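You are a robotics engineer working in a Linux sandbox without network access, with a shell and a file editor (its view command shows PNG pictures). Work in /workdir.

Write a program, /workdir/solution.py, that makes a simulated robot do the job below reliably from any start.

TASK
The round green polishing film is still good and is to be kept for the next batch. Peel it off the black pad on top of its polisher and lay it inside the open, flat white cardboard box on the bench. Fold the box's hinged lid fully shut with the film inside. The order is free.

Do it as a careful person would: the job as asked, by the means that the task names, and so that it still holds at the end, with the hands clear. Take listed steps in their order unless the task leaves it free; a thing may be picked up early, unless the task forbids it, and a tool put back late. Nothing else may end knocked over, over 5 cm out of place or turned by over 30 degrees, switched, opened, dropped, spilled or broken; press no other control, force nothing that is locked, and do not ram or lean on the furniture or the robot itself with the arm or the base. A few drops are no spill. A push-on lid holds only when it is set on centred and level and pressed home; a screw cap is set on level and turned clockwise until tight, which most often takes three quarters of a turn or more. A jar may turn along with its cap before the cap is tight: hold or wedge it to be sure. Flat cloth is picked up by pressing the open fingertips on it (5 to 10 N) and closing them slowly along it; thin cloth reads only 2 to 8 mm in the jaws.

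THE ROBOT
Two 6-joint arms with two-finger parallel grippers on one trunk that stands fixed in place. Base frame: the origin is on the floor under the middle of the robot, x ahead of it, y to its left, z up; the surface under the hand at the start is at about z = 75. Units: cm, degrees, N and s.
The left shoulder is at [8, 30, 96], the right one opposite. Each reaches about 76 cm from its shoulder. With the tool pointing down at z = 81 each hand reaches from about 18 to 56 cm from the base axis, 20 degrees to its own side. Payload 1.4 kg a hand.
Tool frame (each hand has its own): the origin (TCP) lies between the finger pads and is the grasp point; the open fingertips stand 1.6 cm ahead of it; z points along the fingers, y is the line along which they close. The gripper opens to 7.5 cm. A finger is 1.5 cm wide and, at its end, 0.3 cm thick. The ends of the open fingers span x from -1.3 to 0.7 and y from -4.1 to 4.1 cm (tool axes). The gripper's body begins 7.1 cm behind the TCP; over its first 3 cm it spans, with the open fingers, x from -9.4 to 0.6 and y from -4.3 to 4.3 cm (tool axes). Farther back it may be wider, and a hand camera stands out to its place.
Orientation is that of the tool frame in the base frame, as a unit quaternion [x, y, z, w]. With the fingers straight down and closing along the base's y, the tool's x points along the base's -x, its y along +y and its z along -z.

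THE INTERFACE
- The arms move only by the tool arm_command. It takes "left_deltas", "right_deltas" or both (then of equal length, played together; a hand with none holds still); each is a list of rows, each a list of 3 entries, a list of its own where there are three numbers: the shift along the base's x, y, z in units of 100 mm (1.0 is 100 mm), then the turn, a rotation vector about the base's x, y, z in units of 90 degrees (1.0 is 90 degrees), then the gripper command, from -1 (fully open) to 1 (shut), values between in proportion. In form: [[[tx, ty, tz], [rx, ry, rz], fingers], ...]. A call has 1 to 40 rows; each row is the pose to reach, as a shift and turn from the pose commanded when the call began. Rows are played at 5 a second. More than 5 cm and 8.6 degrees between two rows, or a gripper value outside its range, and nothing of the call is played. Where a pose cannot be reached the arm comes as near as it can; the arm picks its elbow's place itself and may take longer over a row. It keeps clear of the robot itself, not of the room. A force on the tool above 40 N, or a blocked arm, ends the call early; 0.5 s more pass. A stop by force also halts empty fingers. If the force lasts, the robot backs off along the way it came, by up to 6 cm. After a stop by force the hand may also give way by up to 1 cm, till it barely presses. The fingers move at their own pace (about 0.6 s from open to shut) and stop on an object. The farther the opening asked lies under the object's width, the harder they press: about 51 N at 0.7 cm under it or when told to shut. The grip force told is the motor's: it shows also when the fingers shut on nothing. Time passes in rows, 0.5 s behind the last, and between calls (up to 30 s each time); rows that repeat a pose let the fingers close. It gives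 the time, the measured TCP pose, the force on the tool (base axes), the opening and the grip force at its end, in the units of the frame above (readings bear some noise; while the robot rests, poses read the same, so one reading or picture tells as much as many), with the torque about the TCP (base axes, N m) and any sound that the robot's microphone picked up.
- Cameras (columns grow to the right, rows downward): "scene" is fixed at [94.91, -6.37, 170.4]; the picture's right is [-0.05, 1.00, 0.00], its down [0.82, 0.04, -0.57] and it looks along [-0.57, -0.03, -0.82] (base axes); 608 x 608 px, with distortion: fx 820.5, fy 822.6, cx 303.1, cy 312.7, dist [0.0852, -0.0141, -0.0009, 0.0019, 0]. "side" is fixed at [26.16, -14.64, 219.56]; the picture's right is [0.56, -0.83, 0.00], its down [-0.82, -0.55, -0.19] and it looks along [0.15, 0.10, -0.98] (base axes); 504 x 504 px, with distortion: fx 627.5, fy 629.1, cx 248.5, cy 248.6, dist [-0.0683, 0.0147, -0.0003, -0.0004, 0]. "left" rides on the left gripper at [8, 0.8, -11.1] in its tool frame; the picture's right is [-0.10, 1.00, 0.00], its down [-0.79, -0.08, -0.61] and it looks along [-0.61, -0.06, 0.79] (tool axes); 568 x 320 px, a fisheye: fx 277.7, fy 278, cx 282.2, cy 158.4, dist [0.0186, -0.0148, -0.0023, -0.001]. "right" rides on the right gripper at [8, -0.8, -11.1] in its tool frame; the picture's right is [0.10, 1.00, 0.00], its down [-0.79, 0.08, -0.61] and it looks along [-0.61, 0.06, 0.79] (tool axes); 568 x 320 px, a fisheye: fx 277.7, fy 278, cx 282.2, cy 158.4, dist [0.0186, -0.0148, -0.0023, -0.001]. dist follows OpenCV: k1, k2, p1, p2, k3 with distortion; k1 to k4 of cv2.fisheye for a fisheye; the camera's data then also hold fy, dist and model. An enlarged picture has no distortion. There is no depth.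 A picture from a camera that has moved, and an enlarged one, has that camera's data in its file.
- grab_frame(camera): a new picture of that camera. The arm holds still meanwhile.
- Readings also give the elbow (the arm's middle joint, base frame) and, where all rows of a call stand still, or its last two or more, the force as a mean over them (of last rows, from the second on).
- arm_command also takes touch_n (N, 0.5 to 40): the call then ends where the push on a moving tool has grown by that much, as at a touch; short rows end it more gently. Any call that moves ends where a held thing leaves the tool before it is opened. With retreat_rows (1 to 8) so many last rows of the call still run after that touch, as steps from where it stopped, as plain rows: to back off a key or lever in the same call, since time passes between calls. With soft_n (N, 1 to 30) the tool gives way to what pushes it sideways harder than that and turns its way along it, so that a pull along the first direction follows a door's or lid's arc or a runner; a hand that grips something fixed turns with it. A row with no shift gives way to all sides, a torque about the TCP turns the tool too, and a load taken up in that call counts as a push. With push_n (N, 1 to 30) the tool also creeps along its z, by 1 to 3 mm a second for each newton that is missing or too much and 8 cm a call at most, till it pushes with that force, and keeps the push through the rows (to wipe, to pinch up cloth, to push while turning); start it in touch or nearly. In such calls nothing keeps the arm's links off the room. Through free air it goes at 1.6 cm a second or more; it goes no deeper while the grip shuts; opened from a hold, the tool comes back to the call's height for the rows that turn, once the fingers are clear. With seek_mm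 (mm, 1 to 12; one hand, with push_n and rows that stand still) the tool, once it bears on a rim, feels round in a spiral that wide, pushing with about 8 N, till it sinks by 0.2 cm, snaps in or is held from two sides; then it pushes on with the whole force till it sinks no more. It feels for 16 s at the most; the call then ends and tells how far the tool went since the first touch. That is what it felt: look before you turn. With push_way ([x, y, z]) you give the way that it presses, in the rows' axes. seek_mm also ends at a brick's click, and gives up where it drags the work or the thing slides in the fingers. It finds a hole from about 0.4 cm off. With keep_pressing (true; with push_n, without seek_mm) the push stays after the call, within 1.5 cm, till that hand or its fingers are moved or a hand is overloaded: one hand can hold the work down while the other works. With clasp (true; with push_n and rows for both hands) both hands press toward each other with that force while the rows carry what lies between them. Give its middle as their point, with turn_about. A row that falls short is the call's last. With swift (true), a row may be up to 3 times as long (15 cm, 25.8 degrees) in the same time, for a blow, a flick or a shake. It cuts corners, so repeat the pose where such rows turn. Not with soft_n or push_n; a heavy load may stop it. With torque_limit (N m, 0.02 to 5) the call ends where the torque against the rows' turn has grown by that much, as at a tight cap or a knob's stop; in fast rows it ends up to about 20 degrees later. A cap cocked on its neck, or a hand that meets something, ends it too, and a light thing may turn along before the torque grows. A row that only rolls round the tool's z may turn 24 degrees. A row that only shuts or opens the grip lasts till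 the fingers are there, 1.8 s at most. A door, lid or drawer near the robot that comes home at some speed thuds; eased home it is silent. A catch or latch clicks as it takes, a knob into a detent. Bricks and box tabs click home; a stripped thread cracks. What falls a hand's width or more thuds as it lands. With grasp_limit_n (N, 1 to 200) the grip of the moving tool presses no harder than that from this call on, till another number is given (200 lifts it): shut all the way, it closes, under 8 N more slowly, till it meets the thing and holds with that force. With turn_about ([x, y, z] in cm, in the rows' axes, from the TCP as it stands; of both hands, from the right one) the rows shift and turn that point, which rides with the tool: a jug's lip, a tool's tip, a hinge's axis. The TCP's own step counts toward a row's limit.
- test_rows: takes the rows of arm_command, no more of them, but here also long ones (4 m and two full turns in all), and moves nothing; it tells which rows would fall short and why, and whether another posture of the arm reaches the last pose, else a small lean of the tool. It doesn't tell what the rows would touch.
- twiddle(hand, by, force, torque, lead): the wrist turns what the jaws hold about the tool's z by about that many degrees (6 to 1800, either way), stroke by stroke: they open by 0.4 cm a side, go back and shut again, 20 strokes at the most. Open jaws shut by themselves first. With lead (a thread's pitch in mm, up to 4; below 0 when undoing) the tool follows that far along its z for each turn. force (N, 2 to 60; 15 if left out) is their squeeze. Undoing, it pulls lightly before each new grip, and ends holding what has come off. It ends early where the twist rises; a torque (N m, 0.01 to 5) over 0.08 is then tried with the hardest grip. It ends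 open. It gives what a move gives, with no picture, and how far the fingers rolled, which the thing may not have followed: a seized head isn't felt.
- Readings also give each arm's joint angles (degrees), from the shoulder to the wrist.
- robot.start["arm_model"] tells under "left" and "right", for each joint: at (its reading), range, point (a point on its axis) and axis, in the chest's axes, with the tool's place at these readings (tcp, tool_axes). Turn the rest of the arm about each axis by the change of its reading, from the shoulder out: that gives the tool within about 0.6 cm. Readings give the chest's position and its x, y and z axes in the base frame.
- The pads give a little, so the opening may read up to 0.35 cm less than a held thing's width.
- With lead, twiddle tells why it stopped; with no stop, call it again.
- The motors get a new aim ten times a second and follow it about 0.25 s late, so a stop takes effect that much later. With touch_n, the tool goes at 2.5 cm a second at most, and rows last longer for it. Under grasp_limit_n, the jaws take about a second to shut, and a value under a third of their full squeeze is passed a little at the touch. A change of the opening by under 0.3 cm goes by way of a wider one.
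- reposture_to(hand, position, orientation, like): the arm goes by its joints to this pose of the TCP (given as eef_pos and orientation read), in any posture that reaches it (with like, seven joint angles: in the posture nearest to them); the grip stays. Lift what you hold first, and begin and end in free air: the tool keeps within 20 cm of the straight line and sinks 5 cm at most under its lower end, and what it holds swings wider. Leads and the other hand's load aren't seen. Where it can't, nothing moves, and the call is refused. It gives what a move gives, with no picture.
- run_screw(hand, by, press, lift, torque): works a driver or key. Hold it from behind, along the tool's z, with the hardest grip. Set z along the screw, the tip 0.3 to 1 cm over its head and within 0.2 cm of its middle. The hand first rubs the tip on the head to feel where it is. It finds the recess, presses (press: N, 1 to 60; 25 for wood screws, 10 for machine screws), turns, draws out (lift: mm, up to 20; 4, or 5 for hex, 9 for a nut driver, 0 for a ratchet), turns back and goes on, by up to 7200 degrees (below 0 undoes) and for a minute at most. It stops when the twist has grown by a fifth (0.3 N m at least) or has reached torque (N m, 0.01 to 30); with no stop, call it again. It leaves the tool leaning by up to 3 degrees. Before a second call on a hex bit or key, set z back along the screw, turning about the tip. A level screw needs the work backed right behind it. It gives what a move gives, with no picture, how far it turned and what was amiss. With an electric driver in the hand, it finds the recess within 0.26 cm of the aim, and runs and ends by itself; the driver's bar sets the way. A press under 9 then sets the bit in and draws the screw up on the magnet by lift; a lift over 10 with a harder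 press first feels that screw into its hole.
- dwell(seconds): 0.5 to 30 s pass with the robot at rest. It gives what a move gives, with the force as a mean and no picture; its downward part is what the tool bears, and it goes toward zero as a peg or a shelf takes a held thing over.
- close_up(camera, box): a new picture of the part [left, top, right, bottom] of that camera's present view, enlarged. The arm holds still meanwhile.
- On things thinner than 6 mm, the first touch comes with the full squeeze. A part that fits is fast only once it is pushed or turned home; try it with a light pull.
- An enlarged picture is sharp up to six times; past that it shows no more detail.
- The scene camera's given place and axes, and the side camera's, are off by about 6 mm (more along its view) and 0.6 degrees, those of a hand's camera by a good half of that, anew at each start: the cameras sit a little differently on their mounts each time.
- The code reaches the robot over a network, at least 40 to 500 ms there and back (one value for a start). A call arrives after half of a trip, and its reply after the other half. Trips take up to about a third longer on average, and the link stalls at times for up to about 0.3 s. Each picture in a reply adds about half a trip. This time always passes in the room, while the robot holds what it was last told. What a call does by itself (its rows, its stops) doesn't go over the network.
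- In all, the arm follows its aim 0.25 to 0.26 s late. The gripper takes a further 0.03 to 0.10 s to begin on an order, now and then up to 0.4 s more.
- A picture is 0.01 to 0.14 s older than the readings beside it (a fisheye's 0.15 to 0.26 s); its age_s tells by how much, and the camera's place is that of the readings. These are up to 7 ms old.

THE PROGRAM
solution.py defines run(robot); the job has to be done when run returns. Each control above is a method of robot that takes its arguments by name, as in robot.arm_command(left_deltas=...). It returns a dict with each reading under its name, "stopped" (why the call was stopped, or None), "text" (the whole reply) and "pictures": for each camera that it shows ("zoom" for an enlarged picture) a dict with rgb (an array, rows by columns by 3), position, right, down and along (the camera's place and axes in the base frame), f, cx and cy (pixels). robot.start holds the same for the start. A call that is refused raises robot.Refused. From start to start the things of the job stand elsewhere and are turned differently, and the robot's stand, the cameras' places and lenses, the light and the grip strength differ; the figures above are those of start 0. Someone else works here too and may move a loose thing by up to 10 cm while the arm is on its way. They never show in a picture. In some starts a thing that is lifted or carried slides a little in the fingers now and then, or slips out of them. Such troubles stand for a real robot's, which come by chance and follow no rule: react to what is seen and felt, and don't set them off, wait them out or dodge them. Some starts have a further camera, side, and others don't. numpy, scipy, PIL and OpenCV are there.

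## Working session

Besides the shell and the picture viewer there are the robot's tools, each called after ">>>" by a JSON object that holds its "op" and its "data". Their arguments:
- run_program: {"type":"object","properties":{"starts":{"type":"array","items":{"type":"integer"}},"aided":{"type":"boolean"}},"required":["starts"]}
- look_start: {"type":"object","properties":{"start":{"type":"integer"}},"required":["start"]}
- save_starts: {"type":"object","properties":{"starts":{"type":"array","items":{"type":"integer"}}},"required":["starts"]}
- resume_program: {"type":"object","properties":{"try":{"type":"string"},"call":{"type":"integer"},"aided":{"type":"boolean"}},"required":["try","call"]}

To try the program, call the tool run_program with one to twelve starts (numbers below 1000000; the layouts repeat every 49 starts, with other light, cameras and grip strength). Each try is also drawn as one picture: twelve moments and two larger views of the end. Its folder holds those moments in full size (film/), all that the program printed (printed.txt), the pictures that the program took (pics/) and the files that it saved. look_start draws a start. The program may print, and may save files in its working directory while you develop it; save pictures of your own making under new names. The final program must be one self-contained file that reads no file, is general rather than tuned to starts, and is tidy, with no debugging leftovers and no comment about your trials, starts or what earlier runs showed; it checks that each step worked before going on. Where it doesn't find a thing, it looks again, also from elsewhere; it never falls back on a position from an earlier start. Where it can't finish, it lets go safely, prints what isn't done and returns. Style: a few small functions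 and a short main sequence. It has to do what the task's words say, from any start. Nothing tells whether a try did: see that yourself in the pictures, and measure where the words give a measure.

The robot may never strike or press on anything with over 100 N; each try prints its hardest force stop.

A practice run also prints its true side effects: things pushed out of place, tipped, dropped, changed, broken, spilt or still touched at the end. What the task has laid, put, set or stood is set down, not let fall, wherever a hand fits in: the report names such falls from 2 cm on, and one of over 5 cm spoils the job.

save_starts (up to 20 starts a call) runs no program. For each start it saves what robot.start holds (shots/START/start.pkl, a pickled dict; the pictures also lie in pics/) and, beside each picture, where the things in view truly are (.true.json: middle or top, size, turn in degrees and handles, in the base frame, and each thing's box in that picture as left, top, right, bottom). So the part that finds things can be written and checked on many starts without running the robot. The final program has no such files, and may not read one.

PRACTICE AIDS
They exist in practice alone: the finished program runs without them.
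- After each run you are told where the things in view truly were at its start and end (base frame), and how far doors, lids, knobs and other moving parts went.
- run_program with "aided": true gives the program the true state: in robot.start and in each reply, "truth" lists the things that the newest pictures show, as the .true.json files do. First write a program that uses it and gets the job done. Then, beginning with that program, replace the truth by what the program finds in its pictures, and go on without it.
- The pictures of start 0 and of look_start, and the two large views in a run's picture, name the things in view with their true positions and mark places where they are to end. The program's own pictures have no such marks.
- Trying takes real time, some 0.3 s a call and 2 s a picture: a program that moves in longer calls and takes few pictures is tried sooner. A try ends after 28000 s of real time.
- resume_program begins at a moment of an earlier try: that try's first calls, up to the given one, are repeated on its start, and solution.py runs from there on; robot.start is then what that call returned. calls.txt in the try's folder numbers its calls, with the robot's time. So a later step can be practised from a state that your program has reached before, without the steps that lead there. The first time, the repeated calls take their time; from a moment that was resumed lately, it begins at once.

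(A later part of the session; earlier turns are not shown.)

```bash
cd /workdir/dev/p; ls -la; cat build.sh; wc -l *.py; cat a_head.py c_plan.py
```

```text
total 412
drwxr-xr-x 2 agent agent  4096 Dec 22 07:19 .
drwxr-xr-x 8 agent agent  4096 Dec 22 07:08 ..
-rw-r--r-- 1 agent agent  2909 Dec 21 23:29 a_head.py
-rw-r--r-- 1 agent agent  9839 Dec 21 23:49 b_see.py
-rwxr-xr-x 1 agent agent   196 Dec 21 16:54 build.sh
-rw-r--r-- 1 agent agent  4850 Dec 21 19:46 c_plan.py
-rw-r--r-- 1 agent agent  5864 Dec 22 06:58 d_arm.py
-rw-r--r-- 1 agent agent 18751 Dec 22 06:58 e_steps.py
-rw-r--r-- 1 agent agent   768 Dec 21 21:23 m_f2.py
-rw-r--r-- 1 agent agent   394 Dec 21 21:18 m_new.py
-rw-r--r-- 1 agent agent   329 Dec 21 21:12 m_old.py
-rwxr-xr-x 1 agent agent   662 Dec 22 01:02 res.sh
-rw-r--r-- 1 agent agent  1536 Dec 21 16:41 t_box.py
-rw-r--r-- 1 agent agent  1106 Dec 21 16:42 t_box2.py
-rw-r--r-- 1 agent agent  1792 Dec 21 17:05 t_cal.py
-rw-r--r-- 1 agent agent  1399 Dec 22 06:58 t_down.py
-rw-r--r-- 1 agent agent  1526 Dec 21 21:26 t_false.py
-rw-r--r-- 1 agent agent  1551 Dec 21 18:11 t_fold.py
-rw-r--r-- 1 agent agent  1217 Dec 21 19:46 t_fold2.py
-rw-r--r-- 1 agent agent  1141 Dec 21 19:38 t_fold3.py
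-rw-r--r-- 1 agent agent  1082 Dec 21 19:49 t_fold4.py
-rw-r--r-- 1 agent agent  2430 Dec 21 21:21 t_glare.py
-rw-r--r-- 1 agent agent  2671 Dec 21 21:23 t_glare2.py
-rw-r--r-- 1 agent agent  1649 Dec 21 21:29 t_inbox.py
-rw-r--r-- 1 agent agent  1093 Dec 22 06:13 t_l24.py
-rw-r--r-- 1 agent agent  1297 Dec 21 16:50 t_lid.py
-rw-r--r-- 1 agent agent  1035 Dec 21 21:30 t_look.py
-rw-r--r-- 1 agent agent  2527 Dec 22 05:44 t_near.py
-rw-r--r-- 1 agent agent  1234 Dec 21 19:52 t_off.py
-rw-r--r-- 1 agent agent  1456 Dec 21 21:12 t_pad.py
-rw-r--r-- 1 agent agent  2700 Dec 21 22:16 t_peel.py
-rw-r--r-- 1 agent agent   865 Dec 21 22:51 t_peel2.py
-rw-r--r-- 1 agent agent   794 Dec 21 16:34 t_place.py
-rw-r--r-- 1 agent agent  1261 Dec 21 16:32 t_plan.py
-rw-r--r-- 1 agent agent  1042 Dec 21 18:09 t_plan2.py
-rw-r--r-- 1 agent agent  1162 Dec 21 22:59 t_plate.py
-rw-r--r-- 1 agent agent   888 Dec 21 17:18 t_prof.py
-rw-r--r-- 1 agent agent   856 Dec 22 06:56 t_put.py
-rw-r--r-- 1 agent agent   653 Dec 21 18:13 t_rest.py
-rw-r--r-- 1 agent agent   843 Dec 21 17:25 t_ring.py
-rw-r--r-- 1 agent agent   531 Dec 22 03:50 t_roll.py
-rw-r--r-- 1 agent agent  1182 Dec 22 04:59 t_roll2.py
-rw-r--r-- 1 agent agent   602 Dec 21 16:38 t_scene.py
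-rw-r--r-- 1 agent agent   557 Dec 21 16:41 t_scene2.py
-rw-r--r-- 1 agent agent  1523 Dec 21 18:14 t_shut.py
-rw-r--r-- 1 agent agent   574 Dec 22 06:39 t_shut2.py
-rw-r--r-- 1 agent agent  1935 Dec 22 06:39 t_shut3.py
-rw-r--r-- 1 agent agent  2516 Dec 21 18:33 t_sight.py
-rw-r--r-- 1 agent agent  2096 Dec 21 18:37 t_sight2.py
-rw-r--r-- 1 agent agent  4247 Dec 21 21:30 t_sim.py
-rw-r--r-- 1 agent agent   661 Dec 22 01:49 t_snag.py
-rw-r--r-- 1 agent agent  1238 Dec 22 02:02 t_snag2.py
-rw-r--r-- 1 agent agent  1085 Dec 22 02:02 t_snag3.py
-rw-r--r-- 1 agent agent  1600 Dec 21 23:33 t_stroke.py
-rw-r--r-- 1 agent agent  1990 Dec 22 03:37 t_strokes_all.py
-rw-r--r-- 1 agent agent  1634 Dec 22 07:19 t_sweep.py
-rw-r--r-- 1 agent agent  1643 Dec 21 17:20 t_tip.py
-rw-r--r-- 1 agent agent  1344 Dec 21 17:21 t_tip2.py
-rw-r--r-- 1 agent agent  1173 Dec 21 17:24 t_tip3.py
-rw-r--r-- 1 agent agent  2439 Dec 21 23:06 t_tray.py
-rw-r--r-- 1 agent agent  1827 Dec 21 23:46 t_tray2.py
-rw-r--r-- 1 agent agent  1777 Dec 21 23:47 t_tray3.py
-rw-r--r-- 1 agent agent  1828 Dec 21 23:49 t_tray4.py
-rw-r--r-- 1 agent agent   874 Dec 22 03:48 t_warp.py
-rw-r--r-- 1 agent agent   864 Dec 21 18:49 t_wd.py
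-rw-r--r-- 1 agent agent  2603 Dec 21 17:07 t_x.py
-rw-r--r-- 1 agent agent   830 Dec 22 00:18 x_cling.py
-rw-r--r-- 1 agent agent  2029 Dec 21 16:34 x_data.py
-rw-r--r-- 1 agent agent   106 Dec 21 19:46 x_f2.py
-rw-r--r-- 1 agent agent   745 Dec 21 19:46 x_f3.py
-rw-r--r-- 1 agent agent  1668 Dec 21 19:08 x_fold.py
-rw-r--r-- 1 agent agent   916 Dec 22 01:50 x_free.py
-rw-r--r-- 1 agent agent  1496 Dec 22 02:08 x_free2.py
-rw-r--r-- 1 agent agent   449 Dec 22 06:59 x_hide.py
-rw-r--r-- 1 agent agent   254 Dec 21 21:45 x_lay.py
-rw-r--r-- 1 agent agent   613 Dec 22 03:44 x_lift.py
-rw-r--r-- 1 agent agent    66 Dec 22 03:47 x_lift0.py
-rw-r--r-- 1 agent agent  1349 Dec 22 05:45 x_looks.py
-rw-r--r-- 1 agent agent  2135 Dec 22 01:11 x_many.py
-rw-r--r-- 1 agent agent  2327 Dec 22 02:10 x_many2.py
-rw-r--r-- 1 agent agent  1882 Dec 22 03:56 x_many3.py
-rw-r--r-- 1 agent agent  1800 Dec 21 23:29 x_moved.py
-rw-r--r-- 1 agent agent   219 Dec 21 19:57 x_nudge.py
-rw-r--r-- 1 agent agent   846 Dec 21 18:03 x_osc.py
-rw-r--r-- 1 agent agent   189 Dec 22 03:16 x_put.py
-rw-r--r-- 1 agent agent  1354 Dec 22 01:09 x_rem.py
-rw-r--r-- 1 agent agent   111 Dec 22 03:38 x_stop.py
-rw-r--r-- 1 agent agent  1165 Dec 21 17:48 x_stroke.py
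-rw-r--r-- 1 agent agent  5941 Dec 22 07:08 z_dbg.py
-rw-r--r-- 1 agent agent     9 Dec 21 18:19 z_opt.py
-rw-r--r-- 1 agent agent  2444 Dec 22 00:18 z_res.py
-rw-r--r-- 1 agent agent    29 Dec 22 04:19 z_set.py
-rw-r--r-- 1 agent agent    73 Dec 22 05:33 z_shot.py
#!/bin/bash
cd /workdir/dev/p; cat a_head.py b_see.py c_plan.py d_arm.py e_steps.py $@ > /workdir/solution.py; python3 -c "exec(open('/workdir/solution.py').read())" && wc -l /workdir/solution.py
    85 a_head.py
   185 b_see.py
   106 c_plan.py
   135 d_arm.py
   437 e_steps.py
    13 m_f2.py
     7 m_new.py
     5 m_old.py
    25 t_box.py
    15 t_box2.py
    34 t_cal.py
    22 t_down.py
    23 t_false.py
    22 t_fold.py
    17 t_fold2.py
    17 t_fold3.py
    13 t_fold4.py
    35 t_glare.py
    39 t_glare2.py
    24 t_inbox.py
    16 t_l24.py
    20 t_lid.py
    13 t_look.py
    35 t_near.py
    14 t_off.py
    24 t_pad.py
    42 t_peel.py
    13 t_peel2.py
    10 t_place.py
    25 t_plan.py
    20 t_plan2.py
    17 t_plate.py
    10 t_prof.py
    17 t_put.py
    12 t_rest.py
    14 t_ring.py
    11 t_roll.py
    20 t_roll2.py
    10 t_scene.py
    12 t_scene2.py
    19 t_shut.py
     8 t_shut2.py
    37 t_shut3.py
    31 t_sight.py
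    30 t_sight2.py
    67 t_sim.py
     9 t_snag.py
    24 t_snag2.py
    19 t_snag3.py
    25 t_stroke.py
    34 t_strokes_all.py
    23 t_sweep.py
    29 t_tip.py
    20 t_tip2.py
    20 t_tip3.py
    36 t_tray.py
    28 t_tray2.py
    27 t_tray3.py
    28 t_tray4.py
    14 t_warp.py
    10 t_wd.py
    40 t_x.py
    17 x_cling.py
    35 x_data.py
     3 x_f2.py
    11 x_f3.py
    23 x_fold.py
    14 x_free.py
    24 x_free2.py
    12 x_hide.py
     5 x_lay.py
    10 x_lift.py
     2 x_lift0.py
    22 x_looks.py
    40 x_many.py
    47 x_many2.py
    33 x_many3.py
    31 x_moved.py
     6 x_nudge.py
    12 x_osc.py
     7 x_put.py
    24 x_rem.py
     3 x_stop.py
    12 x_stroke.py
   103 z_dbg.py
     1 z_opt.py
    22 z_res.py
     2 z_set.py
     1 z_shot.py
  2714 total
"""Take the green film off its polisher, lay it in its box and fold the lid shut.

The film lies flush on its pad, so a fingertip first slides its edge out over
the rim. The jaws pinch that edge, lift the film off and roll it down into the
box. A fingertip then swings the lid shut. Units are cm and degrees.
"""
from contextlib import suppress
from itertools import product

import cv2
import numpy as np
from scipy import ndimage
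from scipy.optimize import least_squares
from scipy.spatial.transform import Rotation as Rot

UP = np.array([0.0, 0.0, 1.0])
BENCH_Z = 75.0
FILM_R, PAD_HIGH = 6.35, 26.9             # the film's radius; the polisher's height up to its pad
PAD_R, TRAY_R = 6.75, 9.0
OVERHANG = 4.7                           # how far off the pad's middle the film is drawn
PLATE = np.array([-0.7, -0.3, -3.4])     # middle of the polisher's top plate from its pad
PLATE_HALF, POST_OFF = 11.9, 9.4
RIM_HALF, RIM_HIGH, FLOOR = 6.9, 1.4, 0.4
SLACK = 0.5                              # how far off its middle the box holds the film flat
HINGE = np.array([7.0, 0.0, 1.5])        # box frame: on the bench, x toward the hinge
LID_HALF, LID_OPEN = 7.05, 125.0
TIP = np.array([0.0, 0.0, 1.6])          # fingertips in the tool frame
FINGER = np.array([[0.85, 2.27, -6.2], [0.84, 2.25, -5.45],      # a shut finger's outline
                   [0.79, 0.65, -1.45], [0.75, 0.2, 1.3]])       # as the hand's camera sees it
FINGER_END = np.array([[-1.3, 0, 1.6], [0.7, 0, 1.6], [-2.2, 0, 0], [0.7, 0, 0]])
WRIST = np.array([4.42, 0.0, 16.6])      # TCP from the wrist's centre, tool axes
UPPER_ARM, FOREARM, WRIST_LINK = 26.4, 25.22, 7.41
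JAWS_AJAR = 2.2
MOST_ROOM = 3.5                          # more room round the hand is of no use


class GiveUp(Exception):
    """A step could not be done."""


def turn(axes, angles):
    return Rot.from_euler(axes, angles, degrees=True)


def way(azimuth):
    return np.array([np.cos(np.radians(azimuth)), np.sin(np.radians(azimuth)), 0.0])


def bearing(vector):
    return np.degrees(np.arctan2(vector[1], vector[0]))


def tool(heading, tilt, roll):
    """Fingers down, then tilted toward a heading and rolled about their own axis."""
    return turn('ZYZ', [heading, 180 - tilt, roll])


class Frame:
    """A place and an orientation."""

    def __init__(self, p, R):
        self.p, self.R = np.array(p, float), R

    def out(self, points):
        return self.p + self.R.apply(points)

    def into(self, points):
        return self.R.inv().apply(points - self.p)

    def carry(self, other):
        return Frame(self.out(other.p), self.R * other.R)

    def inverse(self):
        return Frame(self.into(np.zeros(3)), self.R.inv())

    def shifted(self, shift):
        return Frame(self.p + shift, self.R)

    @property
    def yaw(self):
        return bearing(self.R.apply([1, 0, 0]))


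def level(p, yaw=0.0):
    return Frame(p, turn('z', yaw))


# ---------------------------------------------------------------- planning

def joints(side, pose):
    """Swing, shoulder, elbow, wrist, sway and roll (radians) that put the tool at a pose."""
    wrist = pose.out(-WRIST) - [6, 30 * side, 96]
    swing = np.arctan2(wrist[1], wrist[0])
    pitch, sway, roll = (Rot.from_euler('z', -swing) * pose.R).as_euler('YXZ')
    pitch %= 2 * np.pi
    out = np.hypot(*wrist[:2]) - 2 - WRIST_LINK * np.sin(pitch)
    high = wrist[2] - WRIST_LINK * np.cos(pitch)
    elbow = np.arccos(np.clip((out**2 + high**2 - UPPER_ARM**2 - FOREARM**2)
                              / (2 * UPPER_ARM * FOREARM), -1, 1))
    shoulder = np.arctan2(high, out) + np.angle(UPPER_ARM + FOREARM * np.exp(1j * elbow))
    return np.array([swing, shoulder, elbow, pitch + shoulder - elbow, sway, roll])


def links(side, q):
    """Where the elbow, the forearm's end and the wrist's centre are."""
    ends = np.cumsum([2 + UPPER_ARM * np.exp(1j * q[1]), FOREARM * np.exp(1j * (q[1] - q[2])),
                      WRIST_LINK * 1j * np.exp(-1j * (q[3] - q[1] + q[2]))])
    return [6, 30 * side, 96] + np.outer(ends.real, way(np.degrees(q[0]))) + np.outer(ends.imag, UP)


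def tool_pose(side, q):
    R = Rot.from_euler('z', q[0]) * Rot.from_euler('YXZ', [q[3] - q[1] + q[2], q[4], q[5]])
    return Frame(links(side, q)[2] + R.apply(WRIST), R)


def spare_reach(q):
    """How far the joints are from their limits and the elbow from straight, as a length."""
    elbow, wrist, sway, roll = np.degrees(q[2:])
    angle = min(160 - elbow, 88 - abs(wrist - 103.8), 88 - abs(sway), 118 - abs(roll))
    return min(angle / 4, (elbow - 20) / 6)


def hand_points(opening):
    """Points on the hand's outline in the tool frame, without the fingertips."""
    parts = [((-9.4, 0.6), (-4.3, 4.3), (-9.5, -7.1)), ((-7.3, -1.5), (-2.9, 2.9), (-22, -10)),
             ((7.2, 10.2), (-2.1, 2.1), (-13.4, -10.4)), ((-1.5, 7.2), (-1, 1), (-12.7, -11.5))]
    for z, back, thick in ((-2, 3.3, 1.6), (-4, 4.6, 2.3), (-5.5, 8.3, 2.6)):
        parts.append(((-back, 0.6), (-opening / 2 - thick, opening / 2 + thick), (z, z)))
    return np.array([point for part in parts for point in product(
        *(np.linspace(a, b, int(np.ceil((b - a) / 2.5)) + 1) for a, b in part))])


def obstacles(pad):
    """Blocks (frame, middle, half sizes) round the polisher, what stands by it and the robot's plate."""
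    blocks = [((0, 0, -12), (12, 12, 12)), ((0, 0, -16), (14.8, 12, 8.5)),
              ((0, 0, -18.5), (17.6, 12, 5)), ((0, 0, -15.5), (17.5, 40, 8)),
              ((-20.1, -31.3, -18.5), (6.5, 8, 5)), ((0, 48.9, -3.2), (13, 13, 12)),
              ((0, 0, -24), (80, 80, 1))]
    for x, y in product((-1, 1), repeat=2):
        corner = np.array([x, y, 0])
        blocks += [(corner * POST_OFF + 4.4 * UP, (1.4, 1.4, 4.4)),
                   (corner * (POST_OFF - 1.2) + 4.2 * UP, (1, 1, 0.5)),
                   (corner * (POST_OFF + 2) + 6.2 * UP, (2.6, 2.6, 1.2))]
    return [(level([0, 0, 82]), 0, (15, 45, 3.5))] + [(pad, PLATE + at, half) for at, half in blocks]


def lid_frame(box, angle):
    """Origin on the hinge, x along the lid, z out of its inner face."""
    return Frame(box.out(HINGE), box.R * turn('y', 180 + angle))


def lid_blocks(box):
    """Blocks round the open lid and its tab."""
    lid = lid_frame(box, LID_OPEN)
    return [(lid, (7.1, 0, 0), (7.1, 7, 0.1)), (lid, (14.6, 0, 0), (0.6, 1.5, 0.1))]


def clearance(points, blocks):
    least = np.inf
    for frame, middle, half in blocks:
        over = np.abs(frame.into(points) - middle) - half
        gaps = np.linalg.norm(np.maximum(over, 0), axis=1) + np.minimum(over.max(axis=1), 0)
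        least = min(least, gaps.min())
    return least


def cramp(room):
    return 6 / np.clip(room, 0.1, MOST_ROOM)


def cheapest(arm, options, blocks, opening=0.0):
    """Cost and poses of the (penalty, poses) option that best keeps off joint limits and blocks."""
    hand, least, best = hand_points(opening), 25.0, None
    for penalty, poses in sorted(options, key=lambda option: option[0]):
        if penalty + cramp(MOST_ROOM) >= least:
            break
        postures = [joints(arm.side, pose) for pose in poses]
        room = min(spare_reach(q - arm.offsets) for q in postures)
        if penalty + cramp(room) < least:
            forearms = [np.linspace(*links(arm.side, q)[:2], 8) - 3.5 * UP for q in postures]
            room = min(room, clearance(np.vstack([pose.out(hand) for pose in poses] + forearms), blocks))
            if penalty + cramp(room) < least:
                least, best = penalty + cramp(room), poses
    return least, best


def choose(arm, options, blocks, opening=0.0):
    _, poses = cheapest(arm, options, blocks, opening)
    if poses is None:
        raise GiveUp('there is no room for the hand')
    return poses
```

```bash
cd /workdir/dev/p; cat d_arm.py e_steps.py
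```

```text
# ---------------------------------------------------------------- moving

class Arm:
    """One arm. Its joints read some degrees off; `offsets` is learnt from what its camera sees."""

    def __init__(self, robot, side):
        self.robot, self.side, self.name = robot, side, 'left' if side > 0 else 'right'
        self.base, self.opening = np.array([6.0, 30 * side, 0]), 7.5
        self.offsets, self.sightings, self.mount = np.zeros(6), [], level([0, 0, 0])
        self.read(robot.start)
        self.sent = self.reading

    def read(self, reply):
        self.reading = Frame(reply[self.name + '_eef_pos'],
                             Rot.from_quat(reply[self.name + '_orientation']))
        self.width = reply[self.name + '_width']

    def corrected(self, pose, sign=1):
        return tool_pose(self.side, joints(self.side, pose) + sign * self.offsets)

    @property
    def pose(self):
        return self.corrected(self.reading)

    @property
    def aim(self):
        return self.corrected(self.sent)

    @property
    def holds(self):
        return self.opening == 0 and self.width > 0.07

    def radial(self, point):
        return bearing(point - self.base)

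    def play(self, poses):
        for first in range(0, len(poses), 40):
            part = [self.corrected(pose, -1) for pose in poses[first:first + 40]]
            rows = [[((pose.p - self.sent.p) / 10).tolist(),
                     ((pose.R * self.sent.R.inv()).as_rotvec(degrees=True) / 90).tolist(),
                     1 - self.opening / 3.75] for pose in part]
            reply = self.robot.arm_command(**{self.name + '_deltas': rows})
            self.read(reply)
            cut_short = reply['stopped'] or 'out of reach' in reply['text']
            self.sent = self.reading if cut_short else part[-1]
            if reply['stopped']:
                raise GiveUp(reply['stopped'])

    def move(self, *goals, step=1.0):
        """Straight lines through the goals, `step` cm a row."""
        poses, start = [], self.aim
        for goal in goals:
            shift, spin = goal.p - start.p, (goal.R * start.R.inv()).as_rotvec()
            count = int(max(np.linalg.norm(shift) / step, np.linalg.norm(spin) / 0.1)) + 1
            poses += [Frame(start.p + t * shift, Rot.from_rotvec(t * spin) * start.R)
                      for t in np.linspace(0, 1, count + 1)[1:]]
            start = goal
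        self.play(poses)

    def swing(self, goal):
        """A long move that keeps every joint between its two end values."""
        start, end = joints(self.side, self.aim), joints(self.side, goal)
        count = int(np.linalg.norm((end - start) / [0.04, 0.04, 0.05, 0.07, 0.07, 0.1])) + 1
        self.play([tool_pose(self.side, start + t * (end - start))
                   for t in np.linspace(0, 1, count + 1)[1:]])

    def settle(self, goal):
        """Lead the aim on until the soft joints bring the hand to the goal; gives the miss."""
        self.move(goal, step=0.5)
        for _ in range(3):
            miss = goal.p - self.pose.p
            if np.linalg.norm(miss) < 0.15 or np.linalg.norm(self.aim.p + miss - goal.p) > 1.5:
                break
            self.move(Frame(self.aim.p + miss, goal.R * self.pose.R.inv() * self.aim.R), step=0.5)
        return np.linalg.norm(goal.p - self.pose.p)

    def press(self, lead):
        """Come down until something holds the hand `lead` cm above its aim."""
        for _ in range(6):
            short = lead - (self.pose.p[2] - self.aim.p[2])
            if short < 0.15:
                return
            self.move(self.aim.shifted(-short * UP), step=0.3)

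    def drag(self, goal):
        """Draw a pressed fingertip along, leading the aim on until the hand is over the goal."""
        for _ in range(3):
            miss = (goal - self.pose.p) * [1, 1, 0]
            if np.linalg.norm(miss) < 0.15:
                return
            self.move(self.aim.shifted(miss), step=0.25)

    def grip(self, opening):
        self.opening = opening
        self.play([self.aim] * 5)

    def picture(self):
        return self.robot.grab_frame(camera=self.name)['pictures'][self.name]

    def view(self, points=None):
        """What the hand's camera sees, enlarged to the given points if any."""
        error = self.pose.carry(self.mount).carry(self.reading.inverse())
        view = View(self.picture(), error)
        if points is None:
            return view
        pixels, size = view.pixels(points).reshape(-1, 2), np.array(view.grey.shape[::-1])
        box = [*np.clip(pixels.min(0), 0, size - 40), *np.clip(pixels.max(0), 40, size)]
        reply = self.robot.close_up(camera=self.name, box=[int(edge) for edge in box])
        return View(reply['pictures']['zoom'], error)

    def learn(self, seen, place, doubts):
        """Refit the offsets so that all things seen lie level and at their known places.

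        `doubts` are those of x, y, z and the tilt. Gives the thing just seen as it then appears.
        """
        local = self.pose.inverse().carry(seen)
        self.sightings.append((joints(self.side, self.reading), local, place, doubts))

        def misses(offsets):
            found = [np.degrees(offsets) / 3]
            for q, local, place, doubts in self.sightings:
                thing = tool_pose(self.side, q + offsets).carry(local)
                found += [(thing.p - place) / doubts[:3], np.degrees(thing.R.apply(UP)[:2]) / doubts[3]]
            return np.concatenate(found)

        self.offsets = least_squares(misses, self.offsets, loss='soft_l1', f_scale=2).x
        return self.recall(-1)

    def recall(self, index):
        """A thing seen before, where the present offsets put it."""
        q, local, _, _ = self.sightings[index]
        seen = tool_pose(self.side, q + self.offsets).carry(local)
        return level(seen.p, seen.yaw)


# ---------------------------------------------------------------- finding

def rest(arm):
    arm.swing(Frame(arm.base + 18 * way(5 * arm.side) + 105 * UP, tool(5 * arm.side, 25, 0)))


def withdraw(arm):
    """Leave the start pose, which may be close to things: up, then back and inward."""
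    arm.move(Frame(arm.aim.p + [-1.5, 0, 5], tool(0, 10, 0)))
    arm.opening = 0
    arm.move(Frame([24, 22 * arm.side, 102], tool(0, 15, 0)), step=2)
    rest(arm)


def look_out(arm, heading):
    """Go above everything on the bench, with the camera facing along the heading."""
    arm.swing(Frame(arm.base + 36 * way(heading) + 113 * UP, tool(heading, 62, 90 * arm.side)))


def look_down(arm, spot):
    """Hold the hand so that a spot on the bench shows beside the fingers and what they hold."""
    far = np.linalg.norm((spot - arm.base)[:2]) + 2
    reach, beyond = min(far, 45), np.clip(far - 45, 0, 20)
    heading = arm.radial(spot) + arm.side * np.degrees(9 / reach)
    arm.swing(Frame(arm.base + reach * way(heading) + (104 + 0.5 * beyond) * UP,
                    tool(heading, 38 + 1.3 * beyond, 90 * arm.side)))


def overviews(robot, arms):
    for camera in ('side', 'scene'):
        if camera in robot.start['pictures']:
            yield View(robot.grab_frame(camera=camera)['pictures'][camera])
    for arm in arms:
        for inward in (15, 40):
            look_out(arm, -inward * arm.side)
            yield arm.view()
        rest(arm)


def find_pad(robot, arms):
    """The middle of the pad under the green film, turned as its polisher is."""
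    ahead = level([60, 0, BENCH_Z + PAD_HIGH])
    for view in overviews(robot, arms):
        film = find_film(view, ahead, 60, [0], 1, clarity=0.45)
        if film:
            sight = film.p - view.eye
            pad = view.eye + sight * (ahead.p - view.eye)[2] / sight[2]
            plates = find_squares(view, level(pad, bearing(pad)).out(PLATE), 1.6, PLATE_HALF,
                                  bearing(pad) + np.arange(-45, 45, 1.5), 0.5)
            return level(pad, plates[0].yaw)
    raise GiveUp('the green film was not found')


def find_mount(arm):
    """Learn how the hand's camera sits on its mount."""
    views = [View(arm.picture())]
    for inward in (35, 15):
        look_out(arm, -inward * arm.side)
        views.append(View(arm.picture()))
    fingers, clear = fit_fingers(views, arm.reading)
    if clear.mean() > 0.5:
        arm.mount = fingers.inverse()


def sight_film(arm, near, span):
    """The film, measured in a close-up, if it lies within `span` of `near`."""
    view = arm.view(grid(near, 8 + span / 2, 8 + span / 2))
    return find_film(view, level(near.p), span, np.linspace(-span, span, 13), span / 3)


def look_at_pad(arm, pad):
    heading = arm.radial(pad.p)
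    for back, high in ((17, 12), (19, 18), (23, 12)):
        arm.swing(Frame(pad.p - back * way(heading) + high * UP,
                        tool(heading + 12 * arm.side, 62, 90 * arm.side)))
        film = sight_film(arm, pad, 6)
        if film:
            return film
    raise GiveUp('the film is not seen on its pad')


def sight_box(arm, near, span):
    """The box, if it stands within `span` of `near`, and the close-up that shows it."""
    view = arm.view(grid(near, 8 + span, 8 + span))
    rims = find_squares(view, near.out(RIM_HIGH * UP), span, RIM_HALF, near.yaw + np.arange(-6, 7, 3), 0.6)
    box, clear = fit_box(view, rims[0].shifted(-RIM_HIGH * UP))
    return box if clear.mean() > 0.4 else None, view


def on_bench(arm, box):
    far = max(np.linalg.norm(box.p - arm.pose.p) / 15, 1)
    return arm.learn(box, BENCH_Z * UP, [np.inf, np.inf, 0.25 * far, 0.7 * far**2])


def find_box(arm, pad, last=None):
    """Search the bench before the polisher for the open box; gives `last` if it stays hidden."""
    places = [pad.out([-29, aside * arm.side, 0]) for aside in (0, 10, -10, 20, -20)]
    for x, y, _ in [last.p, *places] if last else places:
        spot = np.array([x, y, BENCH_Z + RIM_HIGH])
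        look_down(arm, spot)
        rims = find_squares(arm.view(), spot, 20, RIM_HALF, range(0, 90, 3), 0.6)
        box, view = sight_box(arm, rims[0].shifted(-RIM_HIGH * UP), 3)
        if box:
            turned = [Frame(box.p, box.R * turn('z', angle)) for angle in (0, 90, 180, 270)]
            votes = [lid_vote(view, box) for box in turned]
            if max(votes) > max(-0.1, sorted(votes)[-2] + 0.3):
                return on_bench(arm, turned[np.argmax(votes)])
    return last


def calibrate(arm, pad):
    """Learn the arm's errors from the box and the film; gives pad and box as this arm finds them."""
    find_mount(arm)
    if not find_box(arm, pad):
        raise GiveUp('the open box was not found')
    look_out(arm, arm.radial(pad.p))
    seen = look_at_pad(arm, pad)
    under = level(seen.p, pad.yaw).out(PLATE)
    to_middle = find_tray(arm.view(), under) - under
    doubts = [0.9, 0.9, 0.9, 0.4]
    if np.linalg.norm(to_middle) > 1.5:        # the film has been moved on its pad
        seen, doubts = seen.shifted(to_middle), [5, 5, 0.9, 0.6]
    return level(arm.learn(seen, pad.p, doubts).p, pad.yaw), arm.recall(0)


# ---------------------------------------------------------------- peeling

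def tip_at(point, R):
    return Frame(point - R.apply(TIP), R)


def stroke_options(pad, film, goal, leans=(1, -1)):
    """Ways for a fingertip to come down on the film and draw it toward a goal, staying on the pad.

    The hand is rolled so that only one finger's corner touches; less so, the flatter it lies.
    """
    middle, inward, options = np.array([*film.p[:2], pad.p[2]]), way(bearing(pad.p - goal)), []
    for skew, tilt, lean, ahead in product(range(-30, 31, 10), (66, 72, 77, 82), leans,
                                           (-2, 0, 1, 2, 3.3, 4.5, 5.5)):
        track = np.linspace(middle, goal, 50) + ahead * way(bearing(goal - middle))
        on_pad = np.linalg.norm(track - pad.p, axis=1) < PAD_R - 0.75
        if on_pad[:12].all():
            R = tool(bearing(inward) + skew, tilt, lean * min(26, 2 * (87 - tilt)))
            touch, end = (tip_at(spot - R.apply([0.7, 0, 0]), R) for spot in track[on_pad][[0, -1]])
            penalty = abs(skew) / 60 + abs(tilt - 70) / 10 + abs(ahead - 1.5) / 8 + 2 * np.mean(~on_pad)
            options.append((penalty, [touch.shifted(8 * UP - 7 * inward),
                                      touch.shifted(3 * UP - 2 * inward), touch, end]))
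    return options


def choose_gap(arm, pad):
    """A place for the film's middle at which its edge stands out between two of the posts."""
    def cost(face, aslant):
        goal = pad.out(OVERHANG * way(face + aslant))
        return cheapest(arm, stroke_options(pad, pad, goal, [0]), obstacles(pad))[0] + abs(aslant) / 50

    face, aslant = min(product((90, 180, 270), (-15, 0, 15)), key=lambda gap: cost(*gap))
    return pad.out(OVERHANG * way(face + aslant))


def film_clings(arm):
    """Whether a broad patch of green shows round the raised fingertips."""
    view = arm.view()
    green = view.sample(view.green, grid(arm.pose.carry(level(TIP)), 4, 0.1)[:60])
    return ndimage.binary_opening(green > np.nanmedian(view.green) + 10, np.ones((4, 4))).mean() > 0.075


def free_fingers(arm, touch):
    """If the film has caught on a fingertip, open the jaws; failing that, pin it with each in turn."""
    touch = Frame(touch.p, turn('ZYZ', touch.R.as_euler('ZYZ', degrees=True) * [1, 1, 0]))
    for rock in (0, 15, 15, 15):
        if not film_clings(arm):
            return
        arm.grip(3)
        if rock:
            arm.move(touch.shifted(4 * UP), touch.shifted(0.3 * UP), step=0.3)
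            arm.press(1.5)
            arm.move(*[Frame(arm.aim.p, touch.R * turn('z', roll)) for roll in (rock, -rock, 0)])
            arm.move(touch.shifted(4 * UP), step=0.5)
        arm.grip(0)


def slide_film(arm, pad):
    """Stroke the film until its edge stands out far enough over the pad's rim; gives the film."""
    goal, lead, left = choose_gap(arm, pad), 1.3, np.inf
    for _ in range(16):
        film = look_at_pad(arm, pad)
        before, left = left, np.linalg.norm((goal - film.p)[:2])
        if left < 1.5:
            return film
        if abs(left - before) < 0.3:
            lead = min(lead + 0.3, 2.2)
        clear, near, touch, end = choose(arm, stroke_options(pad, film, goal), obstacles(pad))
        arm.swing(clear)
        arm.move(near, touch.shifted(1.5 * UP))
        arm.move(touch.shifted(0.3 * UP), step=0.3)
        arm.press(lead)
        arm.drag(end.p)
        arm.move(end.shifted(4 * UP), step=0.5)
        free_fingers(arm, touch)
        arm.move(clear)
    raise GiveUp('the film does not slide on its pad')


def plan_pinch(arm, pad, film):
    """Poses that bring the open jaws over and under the edge that stands out."""
    inward, options = bearing(pad.p - film.p), []
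    for skew, tilt, roll in product(range(-30, 31, 15), (66, 72, 78), (90, -90)):
        ahead = way(inward + skew)
        pinch = tip_at(film.p - 4.9 * ahead + 0.15 * UP, tool(inward + skew, tilt, roll * arm.side))
        options.append((abs(skew) / 30 + abs(tilt - 72) / 12 + (roll < 0),
                        [pinch.shifted(up * UP - back * ahead)
                         for up, back in ((10, 8), (4, 4.5), (0, 3), (0, 0))]))
    return choose(arm, options, obstacles(pad), JAWS_AJAR)


def approach_film(arm, film, clear, near):
    """Come up to the film, sighting it twice; gives the farther place, as a half-hidden film seems nearer."""
    arm.swing(clear)
    first = sight_film(arm, film, 2)
    arm.move(near)
    places = [seen.p for seen in (first, sight_film(arm, film, 2)) if seen]
    return max(places, key=near.R.apply(UP).dot, default=film.p)


def peel_film(arm, pad):
    """Pinch the film's edge and lift it off; gives its middle in the tool frame."""
    for deeper, lower in ((0, 0), (0.6, 0.4), (1.2, 0.8), (0.6, -0.5)):    # a bent film misleads the eye
        film = slide_film(arm, pad)
        clear, near, before, pinch = plan_pinch(arm, pad, film)
        shift = approach_film(arm, film, clear, near) - film.p
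        shift += deeper * way(bearing(pinch.p - before.p)) - lower * UP
        arm.opening = JAWS_AJAR
        arm.settle(before.shifted(shift))
        if arm.settle(pinch.shifted(shift)) > 0.6:
            arm.move(before.shifted(shift))
        arm.grip(0)
        held = arm.pose.into(film.p + shift)
        arm.move(arm.aim.shifted(4 * UP), step=0.5)
        arm.move(clear)
        if arm.holds:
            return held
    raise GiveUp('the film could not be pinched')


# ---------------------------------------------------------------- laying

def plan_lay(arm, pad, held, box):
    """Poses, in the frame of the box, that land the film's free edge and unroll it from there."""
    free = np.linalg.norm(held[1:]) - TIP[2] + FILM_R
    chord, rolled, options = free - 0.7, 90 * np.sign(joints(arm.side, arm.aim)[5]), []
    for heading, tilt, roll in product(range(0, 360, 15), range(0, 71, 10), (90, -90)):
        slope, R = np.radians(90 - tilt), tool(heading, tilt, roll)
        stages = [(4.8 - (chord + back) * np.cos(slope), chord * np.sin(slope) + up)
                  for back, up in ((0, 8), (0, 2), (2, 0))]
        stages += [(6.55 - free + radius * (slope - np.sin(slope)), max(radius * (1 - np.cos(slope)), 1.6))
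                   for radius in (chord / slope, 3.5)]
        poses = [tip_at(along * way(heading) + (FLOOR + high) * UP - R.apply([held[0], 0, 0]), R)
                 for along, high in stages]
        options.append((abs(tilt - 40) / 25 + abs((heading + 45) % 90 - 45) / 60 + 1.5 * (roll != rolled),
                        [box.carry(pose) for pose in poses]))
    poses = choose(arm, options, obstacles(pad) + lid_blocks(box), JAWS_AJAR)
    return [box.inverse().carry(pose) for pose in poses]


def let_go(arm, clear):
    arm.grip(JAWS_AJAR)
    arm.move(arm.aim.shifted(arm.aim.R.apply(-3.5 * UP)), step=0.4)
    arm.move(clear)
    arm.grip(0)


def lay_film(arm, pad, held, box):
    """Unroll the film into the box, which is sighted anew at each stage; gives the box."""
    look_out(arm, arm.radial(pad.p))
    box, may_have_moved = find_box(arm, pad, box), True
    for _ in range(4):
        above, *path = plan_lay(arm, pad, held, box)
        arm.swing(box.carry(above))
        for pose in path:
            arm.settle(box.carry(pose))
            if not arm.holds:
                raise GiveUp('the film slipped out of the fingers')
            seen, _ = sight_box(arm, box, 3)
            if seen:
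                box = on_bench(arm, seen)
            elif may_have_moved:
                break
        else:
            arm.settle(box.carry(path[-1]))
            let_go(arm, box.carry(path[0]))
            return box
        arm.move(box.carry(above))
        before, box = box, find_box(arm, pad, box)
        may_have_moved = np.linalg.norm(box.p - before.p) > 2
    raise GiveUp('the box could not be kept in sight')


def set_down(arm, pad, held, box):
    """Let go of the film safely, where the box was first seen."""
    above, *path = [box.carry(pose) for pose in plan_lay(arm, pad, held, box)]
    arm.move(arm.pose.shifted(6 * UP))
    look_down(arm, box.p)
    arm.swing(above)
    arm.move(*path, step=0.5)
    let_go(arm, above)


def sight_filled_box(arm, near, span):
    """The box and where the film's middle lies in it, if both are seen."""
    box, view = sight_box(arm, near, span)
    film = box and find_film(view, box, 8, [FLOOR], 0.5)
    return (box, box.into(film.p) * [1, 1, 0]) if film else (None, None)


def draw_film(arm, spot, shift):
    """Set a fingertip on the film at a spot and draw it along."""
    above = arm.aim
    arm.move(tip_at(spot + 1.5 * UP, above.R))
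    arm.move(arm.aim.shifted(-1.5 * UP), step=0.3)
    arm.press(1.2)
    arm.drag(arm.pose.p + shift)
    arm.move(arm.pose.shifted(2 * UP), step=0.5)
    arm.move(above)


def centre_film(arm, pad, held, box):
    """See that the film lies within the walls, and draw it there if it does not; gives the box."""
    for _ in range(5):
        seen, offset = sight_filled_box(arm, box, 3)
        if not seen:
            box = find_box(arm, pad, box)
            arm.swing(box.carry(plan_lay(arm, pad, held, box)[0]))
            continue
        box = on_bench(arm, seen)
        if np.abs(offset).max() < SLACK:
            return box
        draw_film(arm, box.out(offset / 2 + FLOOR * UP), -box.R.apply(offset))
    raise GiveUp('the film is not seen to lie flat in the box')


# ---------------------------------------------------------------- folding

def fold_options(arm, pad, box):
    """Ways for a fingertip to get behind the lid, swing it over, and lead it down by its middle.

    The finger must be rising steeply when it meets the lid, or it pushes the light box along.
    """
    hand, lid, blocks = np.vstack([hand_points(0), FINGER_END]), lid_blocks(box), obstacles(pad)
    options, best_lean = [], tool(box.yaw + 180, 25, 0).apply(UP)
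    for (behind, low), aside in product(((9.7, 8.9), (11.5, 7), (13.5, 5.5)), (0, -5, 5)):
        arc = [*product((118, 105, 92, 79, 66, 53, 66), [aside]), *product(range(66, 0, -13), [0])]
        tips = [box.out(HINGE + [behind, aside, low])]
        tips += [lid_frame(box, angle).out([12.6, y, 0]) for angle, y in arc]
        for heading, tilt, roll in product(range(0, 360, 30), (25, 35, 50), range(-90, 91, 45)):
            R = tool(box.yaw + heading, tilt, roll)
            poses, along = [Frame(p, R) for p in tips - R.apply(TIP)], R.apply(UP)
            entry = [poses[0].shifted(4 * UP - 9 * along), poses[0].shifted(-6 * along), poses[0]]
            room = min(clearance(np.vstack([pose.out(hand) for pose in entry]), lid),
                       clearance(poses[0].out(FINGER_END), blocks))
            penalty = 3 * np.linalg.norm(along - best_lean) + abs(aside) / 5 - abs(roll) / 90
            options.append((penalty + cramp(room), [*entry, *poses[1:], poses[-1].shifted(7 * UP)]))
    return options


def fold_lid(arm, pad, box):
    above, near, start, *arc, clear = choose(arm, fold_options(arm, pad, box), obstacles(pad))
    arm.swing(above)
    arm.move(near, start)
    arm.move(*arc, step=0.55)
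    arm.press(1.5)
    arm.move(clear, step=0.5)


def lid_is_shut(arm, box):
    """Whether the lid lies level at the height of the walls, with no green showing round it."""
    look_down(arm, box.p)
    view = arm.view(grid(box, 11, 11))
    tops = find_squares(view, box.out(RIM_HIGH * UP), 5, LID_HALF, box.yaw + np.arange(-15, 16, 3), 0.4)
    lid, clear = fit_shut_lid(view, tops[0])
    green = view.sample(view.green, grid(tops[0], 8, 0.25))
    return (clear.mean() > 0.5 and lid.R.apply(UP)[2] > np.cos(np.radians(4))
            and np.mean(green > np.nanmedian(green) + 20) < 0.005)


def follow_box(arm, pad, box):
    """The filled box as it now stands; the film in it makes up for walls that are hard to see."""
    seen, offset = sight_filled_box(arm, box, 5)
    if not seen:
        return find_box(arm, pad, box)
    return on_bench(arm, seen.shifted(seen.R.apply(offset - np.clip(offset, -SLACK, SLACK))))


def shut_lid(arm, other, pad, box):
    """Fold the lid with whichever arm stands better for it, until it is seen to be shut."""
    arm.move(arm.aim.shifted(6 * UP))
    look_down(arm, box.p)
    own, others = (cheapest(each, fold_options(each, pad, box), obstacles(pad))[0] for each in (arm, other))
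    if others + 1 < own:
        rest(arm)
        arm = other
        find_mount(arm)
        look_down(arm, box.p)
    for _ in range(3):
        box = follow_box(arm, pad, box)
        fold_lid(arm, pad, box)
        if lid_is_shut(arm, box):
            return
    raise GiveUp('the lid does not stay shut')


def run(robot):
    arms = [Arm(robot, 1), Arm(robot, -1)]
    undone = 'the film is not in the box and the lid is not shut'
    try:
        for arm in arms:
            withdraw(arm)
        pad = find_pad(robot, arms)
        arm, other = arms if pad.p[1] > 0 else arms[::-1]
        pad, box = calibrate(arm, pad)
        held = peel_film(arm, pad)
        try:
            box = lay_film(arm, pad, held, box)
        finally:
            if arm.holds:
                set_down(arm, pad, held, box)
        box = centre_film(arm, pad, held, box)
        undone = 'the lid is not shut'
        shut_lid(arm, other, pad, box)
        print('Done: the film lies in the box and the lid is shut.')
    except (GiveUp, robot.Refused) as trouble:
        print(f'Not done: {undone} ({trouble}).')
        with suppress(GiveUp, robot.Refused):
            for arm in arms:
                arm.move(arm.pose.shifted(5 * UP))
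```

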